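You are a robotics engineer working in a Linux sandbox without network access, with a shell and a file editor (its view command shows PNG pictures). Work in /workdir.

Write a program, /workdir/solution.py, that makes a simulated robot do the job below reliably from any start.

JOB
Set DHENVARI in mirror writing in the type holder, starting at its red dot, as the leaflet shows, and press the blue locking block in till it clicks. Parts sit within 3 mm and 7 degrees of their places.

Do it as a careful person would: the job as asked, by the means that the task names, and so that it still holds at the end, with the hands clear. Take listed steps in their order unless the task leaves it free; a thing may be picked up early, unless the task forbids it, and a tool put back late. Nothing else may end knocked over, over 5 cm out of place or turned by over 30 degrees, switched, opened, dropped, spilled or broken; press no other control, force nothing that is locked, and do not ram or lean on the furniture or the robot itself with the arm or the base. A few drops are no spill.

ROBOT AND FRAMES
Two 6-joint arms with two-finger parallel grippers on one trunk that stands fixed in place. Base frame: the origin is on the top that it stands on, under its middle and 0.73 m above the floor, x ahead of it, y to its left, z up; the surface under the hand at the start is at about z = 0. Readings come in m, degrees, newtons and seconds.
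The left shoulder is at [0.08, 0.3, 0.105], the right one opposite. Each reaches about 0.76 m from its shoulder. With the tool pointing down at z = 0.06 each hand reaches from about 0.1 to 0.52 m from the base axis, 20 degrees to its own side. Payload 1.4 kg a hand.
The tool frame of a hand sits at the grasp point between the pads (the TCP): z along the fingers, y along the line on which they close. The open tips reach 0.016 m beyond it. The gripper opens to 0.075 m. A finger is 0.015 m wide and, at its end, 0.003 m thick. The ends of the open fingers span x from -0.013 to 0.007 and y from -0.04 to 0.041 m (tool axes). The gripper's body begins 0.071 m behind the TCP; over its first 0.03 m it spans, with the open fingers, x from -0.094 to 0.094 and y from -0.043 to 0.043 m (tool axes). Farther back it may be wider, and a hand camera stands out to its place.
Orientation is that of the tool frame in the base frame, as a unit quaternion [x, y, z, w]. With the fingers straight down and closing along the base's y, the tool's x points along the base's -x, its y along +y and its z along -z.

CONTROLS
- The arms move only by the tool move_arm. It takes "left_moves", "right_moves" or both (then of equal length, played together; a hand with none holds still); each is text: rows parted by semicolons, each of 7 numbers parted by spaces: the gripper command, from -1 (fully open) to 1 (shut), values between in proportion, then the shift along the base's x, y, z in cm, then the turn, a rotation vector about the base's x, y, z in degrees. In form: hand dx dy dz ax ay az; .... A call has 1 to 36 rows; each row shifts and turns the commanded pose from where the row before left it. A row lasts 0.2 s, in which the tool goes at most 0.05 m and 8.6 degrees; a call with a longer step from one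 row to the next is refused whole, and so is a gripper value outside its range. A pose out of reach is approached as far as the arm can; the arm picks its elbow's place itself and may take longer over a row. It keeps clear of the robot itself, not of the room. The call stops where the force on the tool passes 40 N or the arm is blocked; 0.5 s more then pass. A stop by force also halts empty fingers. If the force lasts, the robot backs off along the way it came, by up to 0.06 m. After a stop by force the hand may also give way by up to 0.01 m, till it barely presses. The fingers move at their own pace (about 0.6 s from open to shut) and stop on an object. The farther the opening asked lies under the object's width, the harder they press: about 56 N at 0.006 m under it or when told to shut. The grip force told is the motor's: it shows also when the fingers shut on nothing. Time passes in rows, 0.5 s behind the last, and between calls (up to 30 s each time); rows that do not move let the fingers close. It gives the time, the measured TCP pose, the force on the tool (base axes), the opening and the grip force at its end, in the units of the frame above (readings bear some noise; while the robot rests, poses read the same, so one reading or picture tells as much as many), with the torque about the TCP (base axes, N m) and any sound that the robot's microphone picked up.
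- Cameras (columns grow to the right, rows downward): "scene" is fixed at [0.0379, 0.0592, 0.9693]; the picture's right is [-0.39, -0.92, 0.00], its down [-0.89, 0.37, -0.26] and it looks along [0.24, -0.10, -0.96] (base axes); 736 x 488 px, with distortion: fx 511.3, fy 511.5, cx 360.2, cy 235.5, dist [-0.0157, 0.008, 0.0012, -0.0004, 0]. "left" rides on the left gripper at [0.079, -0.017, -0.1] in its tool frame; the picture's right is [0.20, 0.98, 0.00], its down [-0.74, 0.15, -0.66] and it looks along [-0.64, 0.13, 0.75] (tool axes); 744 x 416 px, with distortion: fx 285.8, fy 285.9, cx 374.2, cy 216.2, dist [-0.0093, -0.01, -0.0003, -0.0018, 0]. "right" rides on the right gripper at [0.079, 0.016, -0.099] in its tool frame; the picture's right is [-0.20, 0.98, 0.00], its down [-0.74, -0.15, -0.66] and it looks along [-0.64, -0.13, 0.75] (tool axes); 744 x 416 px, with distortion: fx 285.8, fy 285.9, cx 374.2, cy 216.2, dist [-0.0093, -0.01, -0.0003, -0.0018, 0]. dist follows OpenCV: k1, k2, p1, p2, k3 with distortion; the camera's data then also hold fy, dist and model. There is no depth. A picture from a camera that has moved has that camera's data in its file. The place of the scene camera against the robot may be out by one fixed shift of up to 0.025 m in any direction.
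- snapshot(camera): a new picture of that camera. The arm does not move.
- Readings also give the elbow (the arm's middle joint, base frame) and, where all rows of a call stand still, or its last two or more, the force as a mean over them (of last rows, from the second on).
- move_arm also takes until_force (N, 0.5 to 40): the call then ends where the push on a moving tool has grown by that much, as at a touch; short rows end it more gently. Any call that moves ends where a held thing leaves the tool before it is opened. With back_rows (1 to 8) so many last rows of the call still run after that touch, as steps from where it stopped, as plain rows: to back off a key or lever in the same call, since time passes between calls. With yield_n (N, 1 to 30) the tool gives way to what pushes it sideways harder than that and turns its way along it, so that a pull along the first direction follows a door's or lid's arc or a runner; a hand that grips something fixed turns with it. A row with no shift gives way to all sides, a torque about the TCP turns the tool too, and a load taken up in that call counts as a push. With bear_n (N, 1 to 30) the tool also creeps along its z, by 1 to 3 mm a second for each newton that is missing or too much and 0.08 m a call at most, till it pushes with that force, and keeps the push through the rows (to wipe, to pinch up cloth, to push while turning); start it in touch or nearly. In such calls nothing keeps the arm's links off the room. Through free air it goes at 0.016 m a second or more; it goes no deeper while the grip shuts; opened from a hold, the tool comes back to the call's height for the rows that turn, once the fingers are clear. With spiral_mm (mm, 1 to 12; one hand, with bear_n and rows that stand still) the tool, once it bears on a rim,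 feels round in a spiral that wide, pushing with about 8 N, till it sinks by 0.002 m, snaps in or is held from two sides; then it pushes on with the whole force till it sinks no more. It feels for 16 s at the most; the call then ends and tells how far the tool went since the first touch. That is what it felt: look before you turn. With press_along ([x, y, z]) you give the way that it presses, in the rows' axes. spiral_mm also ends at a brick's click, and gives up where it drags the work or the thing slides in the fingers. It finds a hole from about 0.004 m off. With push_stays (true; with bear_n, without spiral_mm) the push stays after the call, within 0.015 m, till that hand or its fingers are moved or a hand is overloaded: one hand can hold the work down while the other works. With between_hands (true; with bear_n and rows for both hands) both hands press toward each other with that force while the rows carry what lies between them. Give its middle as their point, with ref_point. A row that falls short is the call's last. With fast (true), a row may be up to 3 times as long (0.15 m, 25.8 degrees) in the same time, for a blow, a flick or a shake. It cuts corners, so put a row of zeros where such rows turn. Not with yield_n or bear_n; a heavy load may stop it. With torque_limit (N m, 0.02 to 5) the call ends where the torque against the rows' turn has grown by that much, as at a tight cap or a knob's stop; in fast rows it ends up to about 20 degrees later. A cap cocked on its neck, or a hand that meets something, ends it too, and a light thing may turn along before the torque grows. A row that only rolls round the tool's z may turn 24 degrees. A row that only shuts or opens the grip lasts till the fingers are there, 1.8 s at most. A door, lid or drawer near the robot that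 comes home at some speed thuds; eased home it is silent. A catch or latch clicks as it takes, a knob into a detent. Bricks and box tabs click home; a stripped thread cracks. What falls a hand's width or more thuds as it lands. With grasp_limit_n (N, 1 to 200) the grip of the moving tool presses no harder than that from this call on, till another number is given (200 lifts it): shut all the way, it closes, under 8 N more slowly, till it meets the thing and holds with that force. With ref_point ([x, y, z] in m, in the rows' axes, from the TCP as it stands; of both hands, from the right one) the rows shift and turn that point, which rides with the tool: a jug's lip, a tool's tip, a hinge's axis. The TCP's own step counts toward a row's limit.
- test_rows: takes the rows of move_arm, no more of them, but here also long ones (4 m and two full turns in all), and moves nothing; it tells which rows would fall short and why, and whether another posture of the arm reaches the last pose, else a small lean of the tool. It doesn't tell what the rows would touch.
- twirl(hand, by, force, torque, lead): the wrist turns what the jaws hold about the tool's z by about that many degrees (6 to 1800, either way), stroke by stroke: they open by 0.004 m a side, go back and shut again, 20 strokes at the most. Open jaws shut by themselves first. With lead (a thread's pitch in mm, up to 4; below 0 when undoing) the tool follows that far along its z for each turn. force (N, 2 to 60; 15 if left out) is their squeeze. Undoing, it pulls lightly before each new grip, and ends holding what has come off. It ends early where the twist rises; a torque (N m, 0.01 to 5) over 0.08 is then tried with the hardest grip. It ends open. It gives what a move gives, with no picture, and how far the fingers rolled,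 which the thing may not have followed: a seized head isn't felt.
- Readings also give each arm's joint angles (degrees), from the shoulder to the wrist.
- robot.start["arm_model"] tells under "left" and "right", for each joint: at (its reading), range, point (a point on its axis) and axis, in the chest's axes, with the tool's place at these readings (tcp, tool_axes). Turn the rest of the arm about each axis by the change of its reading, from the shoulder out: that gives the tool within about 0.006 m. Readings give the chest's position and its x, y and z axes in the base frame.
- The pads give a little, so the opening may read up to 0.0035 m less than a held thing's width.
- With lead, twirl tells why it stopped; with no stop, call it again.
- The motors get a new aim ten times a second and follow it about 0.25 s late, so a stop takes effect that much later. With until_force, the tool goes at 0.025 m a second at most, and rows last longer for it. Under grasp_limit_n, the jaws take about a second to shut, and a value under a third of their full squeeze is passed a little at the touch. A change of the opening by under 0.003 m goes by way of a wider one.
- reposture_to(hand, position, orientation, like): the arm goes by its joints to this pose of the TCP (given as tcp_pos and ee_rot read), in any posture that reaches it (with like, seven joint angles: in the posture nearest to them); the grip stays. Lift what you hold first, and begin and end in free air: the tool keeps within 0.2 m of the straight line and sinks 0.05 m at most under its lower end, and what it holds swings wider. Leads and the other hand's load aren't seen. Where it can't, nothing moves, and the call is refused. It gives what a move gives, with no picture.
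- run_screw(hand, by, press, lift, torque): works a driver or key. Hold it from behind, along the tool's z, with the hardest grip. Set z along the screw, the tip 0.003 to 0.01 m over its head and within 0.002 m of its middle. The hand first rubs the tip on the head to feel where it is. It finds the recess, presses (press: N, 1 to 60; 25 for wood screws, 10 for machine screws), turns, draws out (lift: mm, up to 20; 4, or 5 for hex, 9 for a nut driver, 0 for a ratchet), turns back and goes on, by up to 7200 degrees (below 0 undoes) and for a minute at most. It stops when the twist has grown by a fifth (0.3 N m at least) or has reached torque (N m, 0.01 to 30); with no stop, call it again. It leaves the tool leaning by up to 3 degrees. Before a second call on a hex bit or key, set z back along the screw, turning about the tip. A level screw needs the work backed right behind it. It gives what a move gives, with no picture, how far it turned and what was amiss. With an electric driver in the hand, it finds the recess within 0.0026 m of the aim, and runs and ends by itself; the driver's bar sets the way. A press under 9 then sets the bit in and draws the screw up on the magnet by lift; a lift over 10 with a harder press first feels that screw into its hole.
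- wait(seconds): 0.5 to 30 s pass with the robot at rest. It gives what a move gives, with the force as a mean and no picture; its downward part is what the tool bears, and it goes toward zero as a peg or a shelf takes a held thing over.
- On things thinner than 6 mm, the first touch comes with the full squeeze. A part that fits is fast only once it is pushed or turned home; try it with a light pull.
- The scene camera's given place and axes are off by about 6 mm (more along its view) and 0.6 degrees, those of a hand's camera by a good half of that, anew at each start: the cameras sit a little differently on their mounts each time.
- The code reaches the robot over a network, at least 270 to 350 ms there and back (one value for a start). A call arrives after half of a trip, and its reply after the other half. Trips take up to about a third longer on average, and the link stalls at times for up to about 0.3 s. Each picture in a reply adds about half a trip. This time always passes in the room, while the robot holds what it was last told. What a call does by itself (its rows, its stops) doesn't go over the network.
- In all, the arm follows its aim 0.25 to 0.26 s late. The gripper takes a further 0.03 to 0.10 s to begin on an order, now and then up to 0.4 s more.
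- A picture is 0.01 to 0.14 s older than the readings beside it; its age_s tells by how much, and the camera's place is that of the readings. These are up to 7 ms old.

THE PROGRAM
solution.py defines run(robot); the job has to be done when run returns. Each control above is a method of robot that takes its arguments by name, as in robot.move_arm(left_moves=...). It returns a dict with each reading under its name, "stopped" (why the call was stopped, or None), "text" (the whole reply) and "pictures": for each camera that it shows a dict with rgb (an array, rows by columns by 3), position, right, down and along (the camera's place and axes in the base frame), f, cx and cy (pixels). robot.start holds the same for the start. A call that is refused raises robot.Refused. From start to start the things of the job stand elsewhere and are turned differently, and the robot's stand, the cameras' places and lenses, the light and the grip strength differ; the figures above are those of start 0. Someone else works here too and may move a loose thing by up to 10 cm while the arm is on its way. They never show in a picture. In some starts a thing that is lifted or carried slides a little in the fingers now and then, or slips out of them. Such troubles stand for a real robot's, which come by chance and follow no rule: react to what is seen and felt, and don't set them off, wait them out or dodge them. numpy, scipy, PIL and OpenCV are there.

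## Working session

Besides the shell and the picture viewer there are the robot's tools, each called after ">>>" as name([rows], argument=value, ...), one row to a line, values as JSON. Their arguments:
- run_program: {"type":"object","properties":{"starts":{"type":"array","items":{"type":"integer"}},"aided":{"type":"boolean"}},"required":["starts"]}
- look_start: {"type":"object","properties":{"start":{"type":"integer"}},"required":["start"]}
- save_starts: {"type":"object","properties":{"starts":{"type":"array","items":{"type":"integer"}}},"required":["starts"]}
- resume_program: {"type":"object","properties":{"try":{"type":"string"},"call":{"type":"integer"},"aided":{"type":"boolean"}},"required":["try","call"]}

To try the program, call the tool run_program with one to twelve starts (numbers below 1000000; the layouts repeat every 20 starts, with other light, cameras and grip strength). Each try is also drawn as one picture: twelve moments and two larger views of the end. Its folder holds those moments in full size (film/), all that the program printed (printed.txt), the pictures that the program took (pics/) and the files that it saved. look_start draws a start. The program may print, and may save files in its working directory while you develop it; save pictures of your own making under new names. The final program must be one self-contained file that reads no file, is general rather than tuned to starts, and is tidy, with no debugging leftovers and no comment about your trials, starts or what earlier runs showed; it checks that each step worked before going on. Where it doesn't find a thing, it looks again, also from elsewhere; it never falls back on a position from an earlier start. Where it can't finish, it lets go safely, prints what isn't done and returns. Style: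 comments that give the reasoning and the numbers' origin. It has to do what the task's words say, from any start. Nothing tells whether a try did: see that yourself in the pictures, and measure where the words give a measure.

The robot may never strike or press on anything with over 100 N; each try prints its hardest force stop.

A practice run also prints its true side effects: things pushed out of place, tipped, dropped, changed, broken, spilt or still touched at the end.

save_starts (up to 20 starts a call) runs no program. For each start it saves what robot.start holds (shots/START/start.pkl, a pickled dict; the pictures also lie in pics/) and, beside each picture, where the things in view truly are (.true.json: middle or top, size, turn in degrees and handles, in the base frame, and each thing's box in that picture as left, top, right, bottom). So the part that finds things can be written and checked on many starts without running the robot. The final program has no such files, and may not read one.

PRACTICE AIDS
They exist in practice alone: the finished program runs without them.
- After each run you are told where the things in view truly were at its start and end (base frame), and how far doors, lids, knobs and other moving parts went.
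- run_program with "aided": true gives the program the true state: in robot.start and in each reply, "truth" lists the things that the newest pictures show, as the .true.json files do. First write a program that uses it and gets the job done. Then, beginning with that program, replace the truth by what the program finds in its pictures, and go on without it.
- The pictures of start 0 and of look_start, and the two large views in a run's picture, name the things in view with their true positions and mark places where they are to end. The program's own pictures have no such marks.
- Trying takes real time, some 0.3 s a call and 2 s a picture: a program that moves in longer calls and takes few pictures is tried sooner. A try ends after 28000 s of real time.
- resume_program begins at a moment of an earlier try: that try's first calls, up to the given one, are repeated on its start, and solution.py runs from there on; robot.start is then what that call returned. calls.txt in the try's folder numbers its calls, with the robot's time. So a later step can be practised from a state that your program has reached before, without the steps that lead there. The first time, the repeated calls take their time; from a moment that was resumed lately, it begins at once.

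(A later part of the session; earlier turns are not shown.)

```bash
cd /workdir; cat src/g_look.py
```

```text
# ------------------------------------------------------------------------------- looking
# The region to be searched, as cells of 20 mm: the board and the table round its open sides.
CELLS = np.array([(x, y, 0) for x in np.arange(-0.21, 0.16, 0.02) for y in np.arange(-0.44, 0.45, 0.02)])
CELLS[:, 2] = ground(CELLS) + 12 * MM
SIGHT = 0.27   # beyond this distance a pixel covers a millimetre, and letters run together
# Tool axes: from the camera to the ground through the open parts of its picture; the middle one first.
CLEAR_RAYS = np.array([(-0.36, 0, 0.93), (-0.33, 0.45, 0.83), (-0.33, -0.45, 0.83)])


class Bench:
    """The arms, what is known of the parts, and the looking that keeps it up to date."""

    def __init__(self, robot):
        self.robot = robot
        self.arms = [Arm(robot, hand) for hand in HANDS]
        self.parts = []                            # every part seen, except the one in a hand
        self.row = []                              # names of those that sit in the slot
        self.unseen = np.ones(len(CELLS))          # how much each cell is still worth a look
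        self.outlooks = []                         # poses to search from, with the cells they cover
        self.thorough = False                      # whether to search the unlikely places too
        self.random = np.random.default_rng(0)
        self.busy = []                             # arms that are not parked

    def part(self, name):
        return next((part for part in self.parts if part.kind.name == name), None)

    def room(self, without=None):
        return Room(self.arms[0].model.true_base(), [part for part in self.parts if part is not without])

    def forget(self, part):
        """Drops a part from the list. It is sought within 0.1 m first, as far as things get moved."""
        self.parts = [other for other in self.parts if other is not part]
        self.unseen = 1 + 50 * np.exp(-(norm(CELLS[:, :2] - part.pose.p[:2]) / 0.08) ** 2)

    def park(self, arm):
        """Takes an arm out to its own side, where it is in nobody's way."""
        side = np.sign(arm.model.points[0, 1])
        place = Pose((0.27, side * 0.47, 0.11), pointing_down(side * 40 * DEG))
        arm.travel(arm.model.true_base() * place, self.room())
        self.busy = [other for other in self.busy if other is not arm]

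    def go(self, arm, goal, jaws=None):
        """Takes an arm to a pose, after the other one has made room."""
        for other in self.busy:
            if other is not arm:
                self.park(other)
        self.busy = [arm]
        arm.travel(goal, self.room(), jaws)

    def can_go(self, arm, pose):
        """Takes the open hand to a pose to look from, if there is a way."""
        with contextlib.suppress(NoWay):
            self.go(arm, pose, FULLY_OPEN)
            return True
        return False

    def snapshot(self, arm):
        """A picture from where the model has the camera, and how unsure that pose is."""
        reply = self.robot.snapshot(camera=arm.hand)
        view = View(reply["pictures"][arm.hand])
        log_picture(reply)
        model = arm.model
        arm.q = model.solve(view.pose * model.mount.inverse())
        on_hand = view.at(model.true_mount())
        for hull in gripper_hulls(arm.opening):
            on_hand.hide(hull, 2 if model.mount_sighting[0].any() else 12)
        view.pose, rates = model.camera(arm.q)
        return view, rates @ model.covariance @ rates.T + PLAY

    def locate(self, arm, view, covariance, hanging_free=True):
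        """Corrects the view's pose by the kit's edges, if half of them match, and learns about the arm from it."""
        edges = view.at(view.pose)
        edges.free = view.free.copy()
        for part in self.parts:
            edges.hide(part.corners(), 2)
        if arm.held:
            edges.hide(arm.model.true_pose(arm.q).apply(arm.held.corners()), 5)
        fit = fit_kit(edges, covariance)
        matched = fit is not None and fit[3] > 0.5
        log("locate", arm.hand, fit and round(fit[3], 2), fit and fit[0].minus(view.pose) / np.r_[[MM] * 3, [DEG] * 3])
        if matched:
            view.pose = fit[0]
            if hanging_free:
                arm.model.sightings.append((arm.q, *fit[:3]))
                arm.model.calibrate()
        arm.touch_up = view.pose * arm.model.camera(arm.q)[0].inverse()
        return matched

    def look(self, arm, hanging_free=True, discover=True):
        """Takes a picture and updates what is known; gives its finder and the parts seen in it."""
        view, covariance = self.snapshot(arm)
        self.locate(arm, view, covariance, hanging_free)
        finder = PartFinder(view)
        if arm.held:
            self.measure_held(arm, finder)
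            view.hide(arm.pose().apply(arm.held.corners()), 5)
        seen = [part for part in self.parts if self.follow(finder, part)]
        if discover:
            for new in finder.find_all(self.beyond_doubt(seen), self.thorough):
                if self.admit(new, seen, arm.held):
                    seen.append(new)
            self.unseen[self.covered(view)] = 0
        log_parts(self, seen, finder)
        return finder, seen

    @staticmethod
    def follow(finder, part):
        """Checks that a part is where it was, and measures it anew if this picture is better."""
        view = finder.view
        in_view = view.sees(part.pose.apply(EDGE_POINTS * part.kind.size)).mean()
        if norm(view.pose.p - part.pose.p) > SIGHT or in_view < 0.45:
            return False

        def cost(_, R):
            # One outline tells a box's turn only to some 10 degrees, so what was known counts too.
            return 0.005 * Rotation.from_matrix(R @ part.pose.R.T).magnitude() / DEG

        new = refine([finder], part.kind, part.pose, steps=(2, 1, 0.5, 0.25, 0.12), cost=cost)[1]
        if not finder.shows(new):
            return False
        if new.distance < part.distance + 0.02 or norm(new.pose.p - part.pose.p) > 3 * MM:
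            part.pose, part.distance = new.pose, new.distance
        return True

    def beyond_doubt(self, seen):
        """The parts that have just been seen or sit in the row."""
        return [part for part in self.parts if part in seen or part.kind.name in self.row]

    def admit(self, new, seen, held):
        """Adds a newly found part, unless it contradicts what is better known."""
        name, seen = new.kind.name, self.beyond_doubt(seen)
        if name != "?" and any(part and part.kind is new.kind for part in seen + [held]):
            return False
        # The middles of two parts are 11 mm apart at least; an unread box may be some mm off besides.
        near = [part for part in self.parts
                if norm(part.pose.p - new.pose.p) < (16 if name == "?" and part not in seen else 9) * MM]
        if any(part.kind.name not in ("?", name) and (name == "?" or part.distance < new.distance or part in seen)
               for part in near):
            return False
        self.parts = [part for part in self.parts if part not in near and (name == "?" or part.kind.name != name)]
        self.parts.append(new)
        return True

    @staticmethod
    def measure_held(arm, finder):
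        """Notices if the part has slid down between the pads."""
        tool, kind = arm.pose(), arm.held.kind
        pose, closing = tool * arm.held.pose, tool.R[:, 1]
        down = closing * closing[2] - UP
        # One picture hardly tells a slide from a shift across, so only small shifts are allowed for.
        moves = np.array(list(itertools.product(np.arange(0, 12, 0.5), (0, -0.7, 0.7), (0, -0.6, 0.6))))
        places = pose.p + moves @ [down, np.cross(closing, down), closing] * MM
        scores = finder.score(kind, places, np.tile(pose.R, (len(moves), 1, 1))) - np.abs(moves) @ (0.01, 0.03, 0.02)
        best = np.argmax(scores)
        gain = scores[best] - scores[moves[:, 0] <= 1].max()
        log("held", kind.name, "%.2f %.2f" % finder.scores(Part(kind, Pose(places[best], pose.R))), moves[best], round(gain, 2))
        # Glints and the hand's shadow gain up to a tenth for each point that a score can reach.
        if gain > (0.3 if kind.name in SLUGS else 0.12):
            arm.held = Part(kind, tool.inverse() * pose.shifted(moves[best, 0] * MM * down))

    @staticmethod
    def covered(view):
        """The cells in which a part would show whole, near and steeply enough to be read."""
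        toward = view.pose.p - CELLS
        whole = view.sees(CELLS[:, None] + corners(np.array([30, 30, 24]) * MM)).all(1)
        return whole & (norm(toward) < SIGHT) & (toward[:, 2] > np.sin(38 * DEG) * norm(toward))

    @staticmethod
    def viewpoint(arm, target, R, ray, height=HOVER):
        """The pose with these tool axes that has the target on this ray of the camera."""
        tool = hovering(Pose(R=R)).shifted((height - HOVER) * UP)
        camera, ray = tool.apply(arm.model.mount.p), R @ ray
        return tool.shifted((target - camera - ray * (target[2] - camera[2]) / ray[2]) * (1, 1, 0))

    @staticmethod
    def can_look(arm, pose, room):
        return arm.margin(pose) > 5 * DEG and room.clearance(pose, FULLY_OPEN) > 8 * MM

    def find_kit(self):
        """Looks along the table for the red dot, which ties the kit's frame to the robot's."""
        for arm, x, y in [(self.arms[y < 0], x, y) for x, y in
                          ((0.27, -0.04), (0.27, 0.1), (0.35, -0.1), (0.35, 0.1), (0.27, -0.25), (0.27, 0.25))]:
            out = np.linspace(arm.aim, arm.joints(Pose((x, y, 0.11), pointing_down(0))), 13)
            arm.play(out[1:])
            view, covariance = self.snapshot(arm)
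            for pixel, turn in itertools.product(find_red_dots(view), (0, 4, -4, 8, -8, 12, -12)):
                kit = Pose(view.on_plane(pixel, HOLDER_TOP), rot_z(turn * DEG)) * Pose(-RED_DOT)
                # Once the dot is laid on its place, mostly the camera's turn about it is unsure.
                arm.model.base = kit.inverse()
                view_in_kit = view.at(kit.inverse() * view.pose)
                if self.locate(arm, view_in_kit, covariance):
                    dot_there = norm(view_in_kit.project(RED_DOT) - pixel) < 4
                    if dot_there:
                        self.arms[arm is self.arms[0]].model.base = arm.model.true_base()
                        self.busy = [arm] + [other for other in self.arms if other is not arm]
                        return
                arm.model, arm.touch_up = ArmModel(self.robot.start, arm.hand), Pose()
            arm.play(out[-2::-1])
        raise Setback("the type holder was not found")

    def calibrate(self, arm):
        """Pictures of the holder with the hand turned in different ways tell the arm's errors."""
        side = np.sign(arm.model.points[0, 1])
        views = []
        for yaw, tilt, height in ((0, 0, 0.09), (-45, 0, HOVER), (-90, 15, 0.08), (-90, -15, HOVER), (-130, 0, 0.08),
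                                  (40, 0, 0.08), (-20, -15, 0.08), (-70, 0, 0.09), (20, -15, HOVER)):
            R, room = pointing_down(side * yaw * DEG, tilt * DEG), self.room()
            poses = (self.viewpoint(arm, (-nearer, side * (y + nearer), HOLDER_TOP), R, CLEAR_RAYS[0], height)
                     for y in (0, 0.05, 0.1) for nearer in (0, 0.015, 0.03, 0.045))
            pose = next((pose for pose in poses if self.can_look(arm, pose, room)), None)
            if pose is None or not self.can_go(arm, pose):
                continue
            view, covariance = self.snapshot(arm)
            self.locate(arm, view, covariance)
            views.append(view)
            if len(views) >= 5 and len(arm.model.sightings) >= 4 and arm.model.sight_fingertips(views, arm.opening):
                log("errors", arm.hand, arm.model.errors / np.r_[[DEG] * 12, [MM] * 3, [DEG] * 3, [MM] * 3, [DEG] * 3])
                arm.touch_up = Pose()
                return
        if len(arm.model.sightings) < 3:
            raise Setback(f"the {arm.hand} camera does not find the kit's edges")

    def calibrate_arms(self):
        """Calibrates both arms, first the one that is over the holder."""
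        for arm in list(self.busy) + [arm for arm in self.arms if arm not in self.busy]:
            self.calibrate(arm)

    def choose_outlooks(self):
        """A grid of poses over the board, shifted and turned at random so that no two searches are alike."""
        room, self.outlooks = self.room(), []
        shift, turn = self.random.uniform(-0.025, 0.025, 3) * (1, 1, 0), self.random.uniform(-25, 25)
        for arm in self.arms:
            view = View(self.robot.start["pictures"][arm.hand]).at(arm.model.true_mount())
            for hull in gripper_hulls(FULLY_OPEN):
                view.hide(hull, 6)
            for x, y, yaw in itertools.product(np.arange(-0.13, 0.15, 0.055), np.arange(-0.36, 0.37, 0.06),
                                               (0, 50, -50, 100, -100)):
                pose = Pose((x, y, 0.11) + shift, pointing_down((yaw + turn) * DEG))
                if self.can_look(arm, pose, room):
                    self.outlooks.append((arm, pose, self.covered(view.at(pose * view.pose))))

    def search(self, found=lambda: False):
        """Looks where most is yet unseen, until found() holds or all has been seen."""
        def worth(outlook):
            """Unseen cells for the way to go; a picture takes as long as 0.7 m, a change of arms as 0.4 m."""
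            arm, pose, cells = outlook
            way = norm(pose.minus(places[arm.hand]) * (1, 1, 1, 0.15, 0.15, 0.15)) + 0.4 * (arm not in self.busy)
            return self.unseen[cells].sum() / (0.7 + way)

        if not found():
            self.choose_outlooks()
        while not found():
            places = {arm.hand: arm.pose() for arm in self.arms}
            arm, pose, cells = max(self.outlooks, key=worth)
            if self.unseen[cells].sum() < 4:   # stray cells only, which the next search's grid takes in
                return
            if self.can_go(arm, pose):
                self.look(arm)
                self.unseen[cells] = 0
            cells[:] = False

    def look_from(self, target, azimuth, elevation, unlike=(), discover=False):
        """A close look at a place from as near to that side as an arm can get.

        The side differs by 20 degrees at least from those of the finders in unlike. Returns
        what look() does, or None and no parts."""
        wanted = rot_z(azimuth) @ (np.cos(elevation), 0, np.sin(elevation))
        taken = [finder.view.pose.p - target for finder in unlike]
        options = []
        for step, tilt, ray in itertools.product(range(24), (-30, -15, 0, 18), CLEAR_RAYS):
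            R = pointing_down(step * 15 * DEG, tilt * DEG)
            side = -R @ ray / norm(ray)
            if all(side @ other < np.cos(20 * DEG) * norm(other) for other in taken):
                options += [(norm(side - wanted) + 0.3 * abs(ray[1]) + 0.25 * (arm not in self.busy), arm, R, ray)
                            for arm in self.arms]
        room = self.room()
        for _, arm, R, ray in sorted(options, key=lambda option: option[0]):
            pose = self.viewpoint(arm, target, R, ray)
            if self.can_look(arm, pose, room) and self.can_go(arm, pose):
                return self.look(arm, discover=discover)
        return None, []

    def confirm(self, part):
        """A second look, from above, at a part that did not show; it is forgotten if it is not there."""
        part.distance = np.inf
        if part in self.parts and part in self.look_from(part.pose.p, np.pi, 65 * DEG, discover=True)[1]:
            return True
        if part in self.parts:
            self.forget(part)
        return False

    def examine(self, part):
        """Finds out from pictures from all round what a part is and how it lies."""
        along = part.pose.R[:, 0 if abs(part.pose.R[2, 2]) > 0.5 else 2]
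        finders = []
        for turn in (0, 90, 180, 270):
            finder = self.look_from(part.pose.p, np.arctan2(along[1], along[0]) + turn * DEG, 45 * DEG, finders)[0]
            finders += [finder] if finder and finder.view.sees(part.corners()).mean() > 0.7 else []
        self.parts = [other for other in self.parts if other is not part]
        box = finders and likeliest_box(finders, part)
        log("examined", part.kind.name, part.pose.p / MM, box and (box.kind.size / MM, box.pose.p / MM, box.pose.R[2], [round(float(finder.scores(box)[1]), 2) for finder in finders]))
        if not box:
            self.forget(part)
            raise Setback("what was taken for a part does not show from other sides")
        if part.kind is BLOCK:
            # Its two ends look alike; if it toppled off the board, its top points away from it.
            box = min(box.both_ways(), key=lambda end: depth_in_board(end.pose.apply(5 * MM * UP)) - end.pose.R[2, 2])
        else:
            # Letters that are known to be elsewhere are left out: from the side an A is much like a V.
            box = read_letter(finders, box, [kind for kind in SLUGS.values() if not self.part(kind.name)])
        log("read", box.kind.name, box.pose.R[:, 2], box.pose.R[2])
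        box.sure = True
        self.admit(box, [], None)
```

```bash
cd /workdir; cat src/h_job.py; cat dev/inject2.py; cat dev/build.py
```

```text
# ------------------------------------------------------------------------------- the job
WORD = "DHENVARI"
ORDER = [SLUGS[letter] for letter in WORD] + [BLOCK]
PAD_GIVE = 1 * MM    # by how much the opening reads less than the width of what is held (to 0.25 mm)
HARDEST_PRESS = 25   # N; the catch takes at under 15, and the robot stops itself at 40
MOST_STEPS = 160     # five times what nine parts need if each is read, turned and set
MOST_SETBACKS = 40   # four for each part and a few for the looking


def place_of(kind):
    """The pose in which a part belongs: packed against the ones before it, from the red dot on."""
    taken = sum(other.size[0] for other in ORDER[:ORDER.index(kind)])
    return Pose((0, -SLOT_HALF[1] + taken + kind.size[0] / 2, SLOT_FLOOR + kind.size[2] / 2), TYPE_AXES)


def in_place(part, distance=2.2 * MM):
    """Whether a part sits so near to its place and within 5 degrees (the job allows 3 mm and 7)."""
    place = place_of(part.kind)
    place.p[1] += np.clip(part.pose.p[1] - place.p[1], 0, 1.5 * MM)   # slack that the next part takes up
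    misses = [(part.pose * Pose(R=rot_z(turn * np.pi))).minus(place) for turn in range(1 + part.kind.symmetric)]
    return any(norm(miss[:3]) < distance and norm(miss[3:]) < 5 * DEG for miss in misses)


def with_axes_swapped(part, first, second):
    """The pose of a box in the same place whose two sides of nearly equal length were mixed up."""
    R = part.pose.R.copy()
    R[:, [first, second]] = R[:, [second, first]] * (1, -1)
    R = R if R[2, 2] > -0.5 else R @ FACE_DOWN
    return Pose(part.pose.p + (half_height(part.kind, R) - half_height(part.kind, part.pose.R)) * UP, R)


class Typesetter(Bench):
    """The job itself: takes the parts one by one, sets them and checks the row."""

    def __init__(self, robot):
        super().__init__(robot)
        self.grasp = None      # the grasp last tried
        self.failed = []       # styles of the grasps that came to nothing
        self.misfits = []      # for each time that the block did not fit, the turn that would explain it
        self.chores = [self.find_kit, self.calibrate_arms, self.search]   # to be done before the next part

    def approach(self, part, grasp):
        """Brings the open fingers round a part, checking in pictures that it is still there."""
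        arm = grasp.arm

        def tool_for_part(close):
            """The tool's pose for the grasp by a new picture; over 10 mm or 14 degrees off, it needs a new plan."""
            part.distance = np.inf   # only a picture that shows the fingers too is good enough now
            if part not in self.look(arm, hanging_free=not close, discover=not close)[1] and not (close and part.shy):
                part.shy = self.confirm(part) and close
                raise Setback("it does not show where it was")
            tool = part.pose * grasp.held.pose.inverse()
            if norm(tool.minus(grasp.tool) * (1, 1, 1, 0.04, 0.04, 0.04)) > 10 * MM:
                raise Setback("it has been moved")
            return tool

        self.go(arm, arm.overhead(grasp.tool), grasp.jaws + 10 * MM)
        tool = tool_for_part(close=False)
        if self.room(part).clearance(tool, grasp.jaws, feet=False) < -2 * MM:
            raise Setback("something is in the fingers' way")
        arm.jaws = grasp.jaws
        arm.move((arm.overhead(tool), 1), (tool.shifted(20 * MM * UP), 2), settle=1)
        arm.move((tool, 4), settle=0.8)
        for tries_left in (2, 1, 0):
            miss = tool_for_part(close=True).minus(arm.pose())[:3]
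            log("grasp miss", miss / MM)
            # Sideways the soft arm centres itself as the jaws shut; too deep is worse than too high.
            beside = np.abs((miss * (1, 1, 0)) @ tool.R[:, :2]) / (1.5 * MM, 3 * MM)
            propped = arm.pose().p[2] - arm.aimed_pose().p[2] > 7 * MM   # more than friction can explain
            if propped or not tries_left or (beside.max() < 1 and -2 * MM < miss[2] < 1.2 * MM):
                break
            arm.move((arm.aimed_pose().shifted(0.8 * miss), 1), settle=0.8)
        # A part that is hard to get at is moved by whatever hold there is, but not set with it.
        if norm(miss) > (4 * MM if grasp.goal is None else 7.5 * MM):
            raise Setback("the fingers do not get round it")
        if propped:
            arm.move((arm.pose(), 2))

    def take(self, part, grasp):
        """Grips a part, and checks by the opening that it is held as planned."""
        arm, self.grasp = grasp.arm, grasp
        part.pose = grasp.tool * grasp.held.pose   # for a symmetric part, the way round that was planned
        self.approach(part, grasp)
        held = arm.pose().inverse() * part.pose
        widths = [arm.set_jaws(0) + PAD_GIVE]
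        # The block's sides differ by as little as 1 mm, which takes a few grips to be sure of.
        while part.kind is BLOCK and len(widths) < 4 and 0.3 * MM < abs(np.mean(widths) - grasp.width) < 4 * MM:
            arm.set_jaws(grasp.jaws)
            widths.append(arm.set_jaws(0) + PAD_GIVE)
        width = np.mean(widths)
        width -= np.clip(width - grasp.width, 0, grasp.span - grasp.width)   # a skew part may be held by its corners
        log("gripped", part.kind.name, grasp.width, width, np.array(widths) / MM)
        axis = np.argmin(np.abs(part.kind.size - width))
        # Unread slugs stand for widths of 13 to 16 mm, and a leaning part is seldom met square.
        if abs(part.kind.size[axis] - width) > (4 if part.leaning() else 2.5 if part.kind.name == "?" else 1.5) * MM:
            self.forget(part)
            raise Setback("the fingers did not shut on it")
        if axis != grasp.axis and not part.leaning():
            part.pose, part.sure = with_axes_swapped(part, axis, grasp.axis), part.kind.name not in SLUGS
            raise Setback("it lies otherwise than it looked")
        # The pads have turned it square and pushed it to their middle.
        closing = held.R[:, axis]
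        arm.held = Part(part.kind, Pose(held.p * (1, 0, 1), levelling(closing, (0, np.sign(closing[1]), 0)) @ held.R))
        self.parts.remove(part)

    def let_go(self, arm, part, sure=True):
        """Opens the jaws on a part that is to rest so, and rises; tells whether a picture bears that out."""
        arm.held, part.sure = None, sure and part.kind.name != "?"
        self.parts.append(part)
        arm.set_jaws(self.grasp.width + 14 * MM)
        arm.play(arm.rising() or [arm.aim])
        return part in self.look(arm)[1] or self.confirm(part)

    def put_down(self, goal):
        """Puts the held part on a free spot."""
        arm, spot = self.grasp.arm, goal[0]
        self.go(arm, hovering(put_pose(arm.held, *goal), arm.held))
        self.look(arm)
        tool = put_pose(arm.held, *goal)
        taken = any(norm((part.pose.p - spot)[:2]) < 35 * MM for part in self.parts)
        if taken or self.room().clearance(tool, self.grasp.jaws) < -2.5 * MM:
            raise Setback("the place to put it down is not free")
        arm.move((hovering(tool, arm.held), 1), (tool.shifted(8 * MM * UP), 3), (tool.shifted(-2 * MM * UP), 2),
                 settle=0.6)
        held = Part(arm.held.kind, arm.pose() * arm.held.pose)
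        R = settled(held.pose.R)
        rest = Pose((*held.pose.p[:2], spot[2] + half_height(held.kind, R)), R)
        self.let_go(arm, Part(held.kind, rest), sure=not held.leaning())

    def seat(self):
        """Sets the held part into the slot, which is only 1.4 mm wider, and brings it home."""
        arm, kind, lean = self.grasp.arm, self.grasp.held.kind, self.grasp.lean
        place = place_of(kind)

        def tool(x, y, z, across=0.0, along=0.0):
            return seating_pose(arm.held, place.p, lean * x, y, z, lean * across, along)

        def foot():
            """How many mm the part's foot is from its place."""
            down = -kind.size[2] / 2 * UP
            log_once("    foot", kind.name, ((arm.pose() * arm.held.pose).apply(down) - place.apply(down)) / MM * (lean, 1, 1), rotvec((arm.pose() * arm.held.pose).R @ TYPE_AXES.T) / DEG)
            return ((arm.pose() * arm.held.pose).apply(down) - place.apply(down)) / MM

        gap = 4 if kind is BLOCK else 6   # mm from the part before it: twice the arm's error or more
        self.go(arm, hovering(tool(-2, gap, 0, 6), arm.held))
        self.look(arm)
        arm.move((hovering(tool(-2, gap, 0, 6), arm.held), 1), (tool(-2, gap, 17, 6), 3), settle=1)
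        self.look(arm, discover=False)
        self.chores, arm.clicked = [self.check_row], False
        foot()  # log
        if kind is BLOCK:
            # It has under 2 mm to spare, so it goes down along the last slug, pushing the row tight.
            arm.move((tool(-2, gap, 14, 6), 2), (tool(-2, -8, 13, 6), 4), settle=0.3)
            gap = -5
        # Leaning by 6 degrees, its low edge dips 2 mm into the slot while the high one lands on the rim.
        # The low edge then finds the far wall, and the high one drops in. The joints are soft, so
        # aiming 10 mm beyond a wall presses with a few newtons.
        start = -2
        for tries_left in range(5, -1, -1):
            arm.move((tool(start, gap, 2, 6), 5))
            # Over more than 3 mm of rim it would stick, so it is rather lifted and set down nearer.
            short = -1.2 - lean * foot()[0]
            if abs(short) < 2 or foot()[2] < 7.5 or tries_left in (0, 2):
                arm.move((tool(start + 12, gap, -1, 6), 6), settle=0.3)
                foot()  # log
                arm.move((tool(6, gap, -8, 3), 3), (tool(0, gap, -8, 0), 3))
                if foot()[2] < 5.5 or arm.clicked:   # on the rim it would read 7 to 10
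                    break
            start += np.clip(short, -2.5, 2.5)
            arm.move((tool(start, gap, 15, 6), 4))
        else:
            self.doubt_block(arm.held, 90)
            raise Setback("it did not go into the slot")
        if kind is BLOCK:
            self.press_home(arm, tool)
        else:
            # The foot leads, so that it pushes the slugs before it low down and tips none over.
            arm.move((tool(0, gap, 1, 0, 3), 2), (tool(0, -12, 0, 0, 3), 7), settle=0.3)
            arm.move((tool(0, foot()[1] - 4, 0, 0, 1.5), 2))
        foot()  # log
        part = Part(kind, place)
        shown = self.let_go(arm, part)
        log("set", kind.name, shown, part.pose.minus(place) / np.r_[[MM] * 3, [DEG] * 3])
        if not (arm.clicked if kind is BLOCK else shown and in_place(part)):
            raise Setback("it has not come to sit in its place")
        self.row.append(kind.name)
        self.chores = [self.check_row] if kind is BLOCK else []

    def doubt_block(self, held, turn):
        """The block looks alike from all sides but fits one way up, so failing twice, it is taken to lie turned."""
        if held.kind is BLOCK:
            self.misfits.append(turn)
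            if self.misfits.count(turn) % 2 == 0:
                held.pose *= Pose(R=rot([0, turn * DEG, 0]))

    def press_home(self, arm, tool):
        """Aims ever deeper, about 0.8 N a millimetre at most, until the catch is heard."""
        depth = 8
        while not arm.clicked and arm.force < HARDEST_PRESS and depth < 60:
            depth += min(HARDEST_PRESS + 2 - arm.force, 8)
            arm.move((tool(0, -2, -depth), 3))
        # A light pull would undo the catch again, so the hand keeps bearing down until it is open.
        arm.move((arm.pose().shifted(-5 * MM * UP), 4))
        if not arm.clicked:
            self.doubt_block(arm.held, 180)
            raise Setback("it did not click")

    def check_row(self):
        """Looks at the row from two sides, and cuts it back to before a part that neither bears out."""
        doubted = list(self.row)
        for azimuth in (130, 230, 180):
            if doubted:
                middle = np.mean([place_of(kind).p for kind in ORDER if kind.name in doubted], axis=0)
                for kind in ORDER[:len(self.row)]:
                    self.parts = [part for part in self.parts if part.kind is not kind] + [Part(kind, place_of(kind))]
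                seen = self.look_from(middle, azimuth * DEG, 65 * DEG)[1]
                # The block has only its outline to be measured by, but its catch tells its place.
                good = [part.kind.name for part in seen if part.kind.name in doubted
                        and in_place(part, (4.5 if part.kind is BLOCK else 3) * MM)]
                doubted = [name for name in doubted if name not in good]
        log("CHECK", self.row, doubted)
        for name in self.row[::-1] if doubted else []:
            self.forget(self.part(name))
            self.row.pop()
            if name == doubted[0]:
                break

    def find(self, kind):
        """The part of this kind, or else one that may hide it or has not been read yet, or None."""
        def candidate():
            others = [part for part in self.parts if part.on_type() or (part.kind.name == "?" and kind is not BLOCK)]
            return self.part(kind.name) or min(others, key=lambda part: (not part.on_type(), part.sure), default=None)

        for searches in range(3):
            self.thorough = searches > 0
            # All parts are sought, since a lost one may lie where the next is to be put.
            self.search(lambda: candidate() and len(self.parts) > len(SLUGS))
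            if candidate():
                return candidate()
            self.unseen[:] = 1
        return None

    def free_hand(self):
        """After a setback: lets go of a doubtful grip, notes a lost part, or puts aside what is still held."""
        arm = self.grasp.arm
        if arm.held and arm.lost_hold():
            self.forget(Part(arm.held.kind, arm.pose()))
            arm.held, self.chores = None, [self.check_row]   # it may have fallen on the row
        if arm.held:
            self.grasp.held = arm.held
            goal = plan_aside(self.room(), self.grasp, arm.pose().p)
            if goal is None:
                raise Setback("there is no place to put it down")
            self.put_down(goal)
        elif arm.jaws == 0:
            arm.set_jaws(self.grasp.jaws)

    def step(self, part, kind):
        """Does the next thing toward setting a part, which is of this kind or yet unread."""
        if part.kind is kind and kind is not BLOCK and in_place(part):
            self.row.append(kind.name)
            return
        place = place_of(kind).p
        in_the_way = [other for other in self.parts if other.on_type()] or [
            other for other in self.parts if other is not part and other.kind.name not in self.row
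            and (np.abs(other.pose.p - place) < (0.035, 0.04, 1)).all()]
        part = max(in_the_way, key=lambda other: other.pose.p[1], default=part)
        if not part.sure:
            self.examine(part)
            return
        room, target = self.room(part), place if part.kind is kind else None
        grasp = None if in_the_way or part.leaning() else plan_move(self.arms, room, part, target, self.failed)
        grasp = grasp or plan_rescue(self.arms, room, part, self.failed)
        if grasp is None:
            self.forget(part)
            raise Setback("there is no way to get hold of it")
        log("PLAN", part.kind.name, grasp.arm.hand, grasp.axis, grasp.tilt / DEG, grasp.jaws, grasp.span, grasp.lean, grasp.goal and (grasp.goal[0] / MM, round(grasp.goal[1] / DEG), round(grasp.goal[2] / DEG)))
        self.failed.append(grasp.style())
        self.take(part, grasp)
        if grasp.goal:
            self.put_down(grasp.goal)
        else:
            self.seat()
        self.failed.pop()

    def work(self):
        """Takes one step after another; what goes wrong is looked at afresh and tried another way."""
        setbacks = 0
        for _ in range(MOST_STEPS):
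            kind = ORDER[min(len(self.row), len(ORDER) - 1)]
            try:
                if self.grasp:
                    self.free_hand()
                if self.chores:
                    self.chores[0]()
                    self.chores.pop(0)
                    continue
                part = len(self.row) < len(ORDER) and setbacks < MOST_SETBACKS and self.find(kind)
                if not part:
                    return
                self.step(part, kind)
            except (Setback, ValueError, cv2.error) as setback:   # the latter two: a picture that gives no fit
                setbacks += 1
                log("SETBACK", kind.name, setback, "" if isinstance(setback, Setback) else _tb.format_exc())
                print(f"{kind.name}: {setback}")

    def withdraw(self):
        """Puts down whatever is still held, and takes both hands clear."""
        for _ in range(3 if self.grasp else 0):
            with contextlib.suppress(Setback):
                self.free_hand()
        for arm in self.busy:
            if arm.held:   # there is no way to a free spot, so it is lowered where it is
                held = Part(arm.held.kind, arm.pose() * arm.held.pose)
                with contextlib.suppress(Setback):
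                    arm.move((arm.pose().shifted((ground(held.pose.p) - held.corners()[:, 2].min()) * UP), 8))
                with contextlib.suppress(Setback):
                    self.let_go(arm, held)
            with contextlib.suppress(Setback):
                self.park(arm)


def run(robot):
    """Does the job, takes the hands clear in any case, and says how far it got."""
    setter = Typesetter(robot)
    for stage in (setter.work, setter.withdraw):
        try:
            stage()
        except Exception as error:
            log("ERROR", _tb.format_exc())
            print(f"Cannot go on: {error!r}")
    missing = [kind.name for kind in ORDER[len(setter.row):]]
    if missing or setter.chores:
        print("Not done:", "still to be set are " + ", ".join(missing) if missing else "the last check")
    else:
        print(f"{WORD} is set, and the block has clicked in.")

_seat = Typesetter.seat
def _seat_foot(self):
    arm = self.grasp.arm
    if 'rng' not in _S:
        _S['rng'] = np.random.default_rng(int(abs(self.robot.start['left_tcp_pos'][0] * 1e4) + abs(self.robot.start['right_tcp_pos'][1] * 1e7)))
        _S['plan'] = set(_S['rng'].choice(8, 3, replace=False)) | {8}
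    rng, n = _S['rng'], len(self.row)
    if n in _S['plan']:
        _S['plan'].remove(n)
        side = np.sign(arm.model.points[0, 1]); room = self.room()
        for _ in range(60):
            r, a = rng.uniform(0.075, 0.115), rng.uniform(-1.0, 0.7) * side
            spot = arm.model.true_foot() * (1, 1, 0) + rot_z(a)[:, 0] * r
            R = pointing_down(a + rng.choice([-1, 1]) * rng.uniform(30, 70) * DEG, rng.choice([27, 35]) * DEG)
            tool = Pose(spot - R @ arm.held.pose.p, R); tool.p[2] = 3 * MM - lowest_point(R, arm.held)
            if min(arm.margin(tool), arm.margin(arm.overhead(tool, arm.held))) < 4 * DEG or room.clearance(tool, 0.03, False) < -2 * MM: continue
            if any(norm((p.pose.p - spot)[:2]) < .05 for p in self.parts) or not arm.clears_foot(tool): continue
            log('INJECT', arm.held.kind.name, spot / MM, r / MM, a / DEG)
            self.go(arm, arm.overhead(tool, arm.held))
            arm.move((tool.shifted(20 * MM * UP), 3), (tool, 4))
            part = Part(arm.held.kind, Pose(spot + rot_z(rng.uniform(-1, 1) + a)[:, 0] * 0.07))
            arm.held = None
            arm.set_jaws(self.grasp.width + 25 * MM)
            arm.play(arm.rising())
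            self.forget(part)
            self.failed.pop()
            raise Setback('injected')
    _seat(self)
Typesetter.seat = _seat_foot
import glob,sys,re
s=''.join(open(f).read() for f in sorted(glob.glob('/workdir/src/*.py')))
if sys.argv[1]=='dev':
    s+=open('/workdir/dev/debug.py').read()
    for f in sys.argv[2:]: s+=open(f).read()
else: s=''.join(l for l in s.splitlines(True) if not re.match(r'\s*log(_\w+)?\(',l) and not l.endswith('  # log\n'))
compile(s,'solution.py','exec');open('/workdir/solution.py','w').write(s);print(len(s.splitlines()),'lines')
```

```bash
cd /workdir/dev; cat ed.py; cat t39.py; cat debug.py
```

```text
def edit(p,*pairs):
    p='/workdir/src/'+p;s=open(p).read()
    for a,b in pairs:
        assert s.count(a)==1,(p,a,s.count(a))
        s=s.replace(a,b)
    open(p,'w').write(s)
def between(p,a,b,new):
    p='/workdir/src/'+p;s=open(p).read();assert s.count(a)==1,(a,s.count(a));i=s.index(a);j=s.index(b,i) if b else len(s)
    open(p,'w').write(s[:i]+new+s[j:])
# near-foot map with a stub for test_rows: torus-shaped shoulder, narrow camera
from t10 import *
seed=int(sys.argv[1]);rng=np.random.default_rng(seed);T=float(sys.argv[2]);t00=time.time()
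st=pickle.load(open('shots/2/start.pkl','rb'));org,P=truth_parts(2)
pts=GRIPPER_POINTS[~((GRIPPER_POINTS[:,0]>.05)&(abs(GRIPPER_POINTS[:,1])>.02))];sd=GRIPPER_SIDES[~((GRIPPER_POINTS[:,0]>.05)&(abs(GRIPPER_POINTS[:,1])>.02))]
calls=[0]
def cf(self,tool):
    if not self.at_foot(tool): return True
    calls[0]+=1
    for h in(0,.02):
        p=tool.shifted(h*UP).apply(pts+.035*sd)-self.model.true_foot();r=norm(p[:,:2]);z=p[:,2]+self.model.true_foot()[2]
        if min(np.hypot(r-.02,z-.105).min()-.044,r.min()-.04)<.006: return False
    return True
Arm.clears_foot=cf
while time.time()-t00<T:
    k=ORDER[rng.integers(9)];s=rng.choice([1,-1]);r=rng.uniform(.065,.14);a=rng.uniform(-1.3,.9)
    c=np.array([.06+r*np.cos(a),s*(.3+r*np.sin(a)),0])-org
    R=rot_z(rng.uniform(0,7))@(RESTS[rng.integers(3)]);c[2]=half_height(k,R)
    arms=[Arm(R0(st),h) for h in HANDS]
    for a_ in arms: a_.model.base=Pose(-org)
    room=Room(Pose(-org),[P['O'],P['S']]);part=Part(k,Pose(c,R));t0=time.time();calls[0]=0
    gr=plan_move(arms,room,part,place_of(k).p,[]);w='move'
    if gr is None: gr=plan_rescue(arms,room,part,[]);w='rescue'
    if gr is None: w='FAIL'
    else:
        arm=gr.arm;arm.jaws=gr.jaws+.01;e=arm.joints(arm.overhead(gr.tool))
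        if not arm.freest_way(arm.home,e,room): w+='!in'
        try:
            arm.aim=e;arm.line((gr.tool.shifted(.02*UP),2),(gr.tool,4))
            arm.aim=arm.joints(gr.tool);arm.held=gr.held;arm.jaws=0;up=arm.rising()[-1]
            end=put_pose(gr.held,*gr.goal) if gr.goal else seating_pose(gr.held,place_of(k).p,0,6,0)
            e2=arm.joints(hovering(end,gr.held))
            if not(arm.freest_way(up,e2,room) or arm.freest_way(up,arm.home,room) and arm.freest_way(arm.home,e2,room)): w+='!out'
            w+=' free %.0f'%(room.clearance(arm.pose_at(up),.04)*1e3)
        except NoWay: w+='!line'
    print('r %3.0f az %4.0f'%(r*1e3,a/DEG),s,w,k.name,'up' if part.upright() else 'lying',gr and (gr.arm.hand,round(gr.tilt/DEG),'skew %.0f'%(np.arccos(min(1,abs(gr.held.pose.R[1,gr.axis])))/DEG)),calls[0],'%.1fs'%(time.time()-t0),flush=True)


import time as _time, traceback as _tb, pickle as _pk
np.set_printoptions(precision=1, suppress=True, linewidth=200)
_S = dict(f=None, n=0, truth=None, org=None, rec=[], call=0)
def log(*a):
    if _S['f'] is None: _S['f'] = open(globals().get('_LOGNAME', 'log.txt'), 'w')
    print('%d|' % _S['call'], *[('%.4f' % x).rstrip('0') if isinstance(x, float) else x for x in a], file=_S['f'], flush=True)
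def log_once(*a):
    t = repr(a)
    if t != _S.get('last'): log(*a)
    _S['last'] = t
def log_picture(reply):
    _S['truth'] = reply.get('truth'); _S['n'] += 1
def log_parts(b, seen, finder):
    out = []
    for p in seen:
        s = '%s(%.1f %.1f %.1f|%.0f %s|%.2f %.2f)' % (p.kind.name, *(p.pose.p * 1e3), np.degrees(np.arctan2(p.pose.R[1, 0], p.pose.R[0, 0])), 'up' if p.upright() else np.round(p.pose.R[:, 2], 1), *finder.scores(p))
        out.append(s)
    log('seen', ' '.join(out))
    if _S['truth'] and _S['org'] is not None:
        log('true', ' '.join('%s(%.0f %.0f %.0f|%.0f t%.0f)' % ('b' if 'block' in t['name'] else t['name'][7].upper(), *((np.array(t['centre']) - _S['org']) * 1e3), t['yaw'], t['tilt']) for t in _S['truth'] if ('slug' in t['name'] or 'block' in t['name']) and norm(np.array(t['centre']) - _S['org'] - finder.view.pose.p) < 0.27))
class _Proxy:
    def __init__(s, r): s._r = r; s.start = r.start; s.Refused = r.Refused
    def __getattr__(s, name):
        def f(**kw):
            r = getattr(s._r, name)(**kw); _S['call'] += 1
            c = dict(r)
            if c.get('pictures'): c['pictures'] = {k: {a: b for a, b in v.items() if a != 'rgb'} for k, v in c['pictures'].items()}
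            _S['rec'].append((name, kw, c))
            extra = [k for k in c if k not in s.start and k not in ('taken', 'truth') and 'mean force' not in k and 'joints allow' not in k and 'stop' not in k]
            if extra: log('EXTRA', {k: c[k] for k in extra})
            return r
        return f
_LOOKS = []
def _locate(self, arm, view, cov, hanging_free=True, _old=Bench.locate):
    m = _old(self, arm, view, cov, hanging_free); tp = arm.pose(); last = _S['rec'][-1][2]
    _LOOKS.append(dict(k=_S['n'] - 1, call=_S['call'], pic=last['pictures'][arm.hand], p=view.pose.p.copy(), R=view.pose.R.copy(), truth=last.get('truth'), org=_S['org'], tool=(tp.p, tp.R), held=arm.held and (arm.held.kind.name, arm.held.pose.p, arm.held.pose.R), opening=arm.opening, matched=m, hand=arm.hand))
    return m
Bench.locate = _locate
_run = run
def run(robot):
    for t in robot.start.get('truth') or []:
        if t['name'] == 'type kit board': _S['org'] = np.array([t['centre'][0] - .04, t['centre'][1], 0])
    t0 = _time.process_time()
    try: _run(_Proxy(robot))
    except Exception:
        log(_tb.format_exc()); print(_tb.format_exc()[-600:])
    finally:
        log('cpu', _time.process_time() - t0)
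        if '_LOGNAME' not in globals(): _pk.dump((robot.start, _S['rec']), open('rec.pkl', 'wb')); _pk.dump(_LOOKS, open('looks.pkl', 'wb'))
```

```bash
cd /workdir; for d in runs/017_*; do echo == $d; grep -E "INJECT|SETBACK|PLAN|gripped|ERROR" $d/log.txt | cut -c1-170 | awk 'NR<=45'; done | head -150
```

```text
== runs/017_start1060
80| PLAN D left 1 0. 0.034 0.02 -1 None
88| gripped D 0.02 0.0199 [19.9]
90| INJECT D [-151.7  312.3    0. ] 86.383 10.9822
94| SETBACK D injected 
108| PLAN D left 1 27. 0.027 0.02 1 (array([-125.,  250.,    0.]), 240, 27)
114| gripped D 0.02 0.0199 [19.9]
120| PLAN D left 1 0. 0.034 0.02 -1 None
128| SETBACK D it does not show where it was 
128| PLAN D left 1 -14. 0.034 0.02 1 None
134| gripped D 0.02 0.0197 [19.7]
146| PLAN H left 1 0. 0.034 0.02 -1 None
152| gripped H 0.02 0.0201 [20.1]
172| PLAN E right 2 0. 0.038 0.024 1 (array([-65.,   0.,  12.]), 150, 0)
181| gripped E 0.024 0.0233 [23.3]
187| PLAN E right 0 -41. 0.027 0.013 1 (array([-65.,   0.,  12.]), 150, 42)
193| gripped E 0.013 0.0127 [12.7]
199| PLAN E left 1 0. 0.034 0.02 -1 None
206| gripped E 0.02 0.0199 [19.9]
218| PLAN N right 1 0. 0.034 0.02 -1 None
227| gripped N 0.02 0.0199 [19.9]
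239| PLAN V left 1 0. 0.034 0.02 -1 None
242| SETBACK V it does not show where it was 
242| PLAN V left 1 -14. 0.034 0.02 1 None
250| gripped V 0.02 0.0198 [19.8]
251| INJECT V [-126.1  310.8    0. ] 111.0028 7.6999
255| SETBACK V injected 
286| PLAN ? left 1 14. 0.027 0.02 1 (array([-125.,  250.,    0.]), 60, 14)
292| gripped ? 0.02 0.0201 [20.1]
293| SETBACK V the left arm was stopped: stopped in row 9 (left hand): the held thing left the tool; the commanded pose is now the measured one 
307| PLAN ? left 1 0. 0.034 0.02 1 (array([-65.,  50.,  12.]), 210, 0)
313| gripped ? 0.02 0.0204 [20.4]
314| SETBACK V the left arm was stopped: stopped in row 8 (left hand): the held thing left the tool; the commanded pose is now the measured one 
328| PLAN ? left 1 0. 0.034 0.02 1 (array([-65., 100.,  12.]), 0, 0)
334| gripped ? 0.02 0.02 [20.]
348| PLAN V left 1 41. 0.034 0.02 1 (array([-65.,  50.,  12.]), 0, -42)
354| gripped V 0.02 0.0201 [20.1]
354| SETBACK V the left arm has no free way 
355| SETBACK V the left arm was stopped: stopped in row 6 (left hand): the held thing left the tool; the commanded pose is now the measured one 
370| PLAN V left 1 0. 0.034 0.02 1 (array([-65.,  50.,  12.]), 0, 0)
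376| gripped V 0.02 0.02 [20.]
382| PLAN V right 1 -41. 0.034 0.02 1 (array([-65.,   0.,  12.]), 150, 42)
391| gripped V 0.02 0.02 [20.]
397| PLAN V right 1 0. 0.034 0.02 -1 None
405| gripped V 0.02 0.02 [20.]
419| PLAN A left 1 -14. 0.034 0.02 1 None
== runs/017_start1061
75| PLAN D left 1 0. 0.034 0.02 -1 None
82| gripped D 0.02 0.02 [20.]
94| PLAN H left 1 0. 0.034 0.02 -1 None
100| gripped H 0.02 0.0201 [20.1]
106| INJECT H [-151.4  358.5    0. ] 109.4928 34.2946
110| SETBACK H injected 
133| PLAN H left 2 14. 0.031 0.024 1 (array([-125.,  300.,    0.]), 90, 14)
139| gripped H 0.024 0.0236 [23.6]
145| PLAN H left 2 0. 0.038 0.024 1 (array([-65., 100.,  12.]), 0, 0)
151| gripped H 0.024 0.0236 [23.6]
157| PLAN H left 1 -41. 0.034 0.02 1 (array([-65., 100.,  12.]), 180, 42)
169| SETBACK H it does not show where it was 
169| PLAN H left 1 -41. 0.034 0.02 1 (array([ -65., -150.,   12.]), 180, 42)
175| gripped H 0.02 0.0202 [20.2]
181| PLAN H right 1 0. 0.034 0.02 -1 None
188| gripped H 0.02 0.02 [20.]
202| PLAN E left 1 0. 0.034 0.02 -1 None
213| SETBACK E it does not show where it was 
213| PLAN E left 1 -14. 0.034 0.02 1 None
219| gripped E 0.02 0.0199 [19.9]
231| PLAN N left 0 0. 0.029 0.015 1 (array([-65.,  50.,  12.]), 0, 0)
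237| gripped N 0.015 0.0157 [15.7]
243| PLAN N right 0 -41. 0.029 0.015 1 (array([-65.,   0.,  12.]), 150, 42)
250| gripped N 0.015 0.0154 [15.4]
251| SETBACK N the right arm was stopped: stopped in row 9 (right hand): the held thing left the tool; the commanded pose is now the measured one 
269| PLAN N left 2 0. 0.038 0.024 1 (array([-125.,    0.,    0.]), 180, 0)
280| gripped N 0.024 0.0236 [23.6]
286| PLAN N right 1 -41. 0.034 0.02 1 (array([-65.,   0.,  12.]), 150, 42)
295| gripped N 0.02 0.0204 [20.4]
301| PLAN N left 1 0. 0.034 0.02 -1 None
308| gripped N 0.02 0.0201 [20.1]
310| INJECT N [-162.4  345.7    0. ] 93.269 31.5173
314| SETBACK N injected 
479| PLAN ? left 1 35. 0.0377 0.0307 1 (array([-125.,  250.,    0.]), 240, 35)
487| gripped ? 0.02 0.02 [28.4]
503| PLAN N right 1 -41. 0.034 0.02 1 (array([-65., 100.,  12.]), 180, 42)
514| SETBACK N it does not show where it was 
514| PLAN N right 1 -41. 0.034 0.02 1 (array([-65.,   0.,  12.]), 150, 42)
524| gripped N 0.02 0.0201 [20.1]
530| PLAN N right 1 0. 0.034 0.02 -1 None
536| gripped N 0.02 0.02 [20.]
548| PLAN V right 1 -27. 0.034 0.02 1 None
556| gripped V 0.02 0.02 [20.]
568| PLAN A left 1 -14. 0.034 0.02 1 None
575| gripped A 0.02 0.02 [20.]
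== runs/017_start1064
77| PLAN D left 1 0. 0.034 0.02 1 None
84| gripped D 0.02 0.0199 [19.9]
85| INJECT D [-151.7  211.3    0. ] 78.5701 14.3073
89| SETBACK D injected 
240| SETBACK D there is no way to get hold of it 
390| SETBACK D there is no way to get hold of it 
540| SETBACK D there is no way to get hold of it 
691| SETBACK D there is no way to get hold of it 
843| SETBACK D there is no way to get hold of it 
995| SETBACK D there is no way to get hold of it 
1147| SETBACK D there is no way to get hold of it 
1300| SETBACK D there is no way to get hold of it 
1451| SETBACK D there is no way to get hold of it 
1604| SETBACK D there is no way to get hold of it 
1756| SETBACK D there is no way to get hold of it 
1909| SETBACK D there is no way to get hold of it 
2060| SETBACK D there is no way to get hold of it 
2211| SETBACK D there is no way to get hold of it 
2364| SETBACK D there is no way to get hold of it 
2516| SETBACK D there is no way to get hold of it 
2666| SETBACK D there is no way to get hold of it 
2817| SETBACK D there is no way to get hold of it 
2968| SETBACK D there is no way to get hold of it 
3118| SETBACK D there is no way to get hold of it 
3268| SETBACK D there is no way to get hold of it 
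3420| SETBACK D there is no way to get hold of it 
3572| SETBACK D there is no way to get hold of it 
3724| SETBACK D there is no way to get hold of it 
3876| SETBACK D there is no way to get hold of it 
4028| SETBACK D there is no way to get hold of it 
4179| SETBACK D there is no way to get hold of it 
4330| SETBACK D there is no way to get hold of it 
4481| SETBACK D there is no way to get hold of it 
4632| SETBACK D there is no way to get hold of it 
4783| SETBACK D there is no way to get hold of it 
4935| SETBACK D there is no way to get hold of it 
5086| SETBACK D there is no way to get hold of it 
5236| SETBACK D there is no way to get hold of it 
5387| SETBACK D there is no way to get hold of it 
5537| SETBACK D there is no way to get hold of it 
5690| SETBACK D there is no way to get hold of it 
5842| SETBACK D there is no way to get hold of it 
5994| SETBACK D there is no way to get hold of it 
== runs/017_start1065
80| PLAN D left 1 0. 0.034 0.02 1 None
86| gripped D 0.02 0.02 [20.]
98| PLAN H left 1 0. 0.034 0.02 1 None
104| gripped H 0.02 0.0201 [20.1]
116| PLAN E left 1 0. 0.034 0.02 1 None
124| gripped E 0.02 0.02 [20.]
136| PLAN N left 1 -27. 0.034 0.02 1 None
142| gripped N 0.02 0.0198 [19.8]
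154| PLAN V left 1 14. 0.034 0.02 1 None
162| gripped V 0.02 0.0202 [20.2]
163| INJECT V [-157.1  198.     0. ] 89.8716 38.8795
167| SETBACK V injected 
321| SETBACK V there is no way to get hold of it 
```

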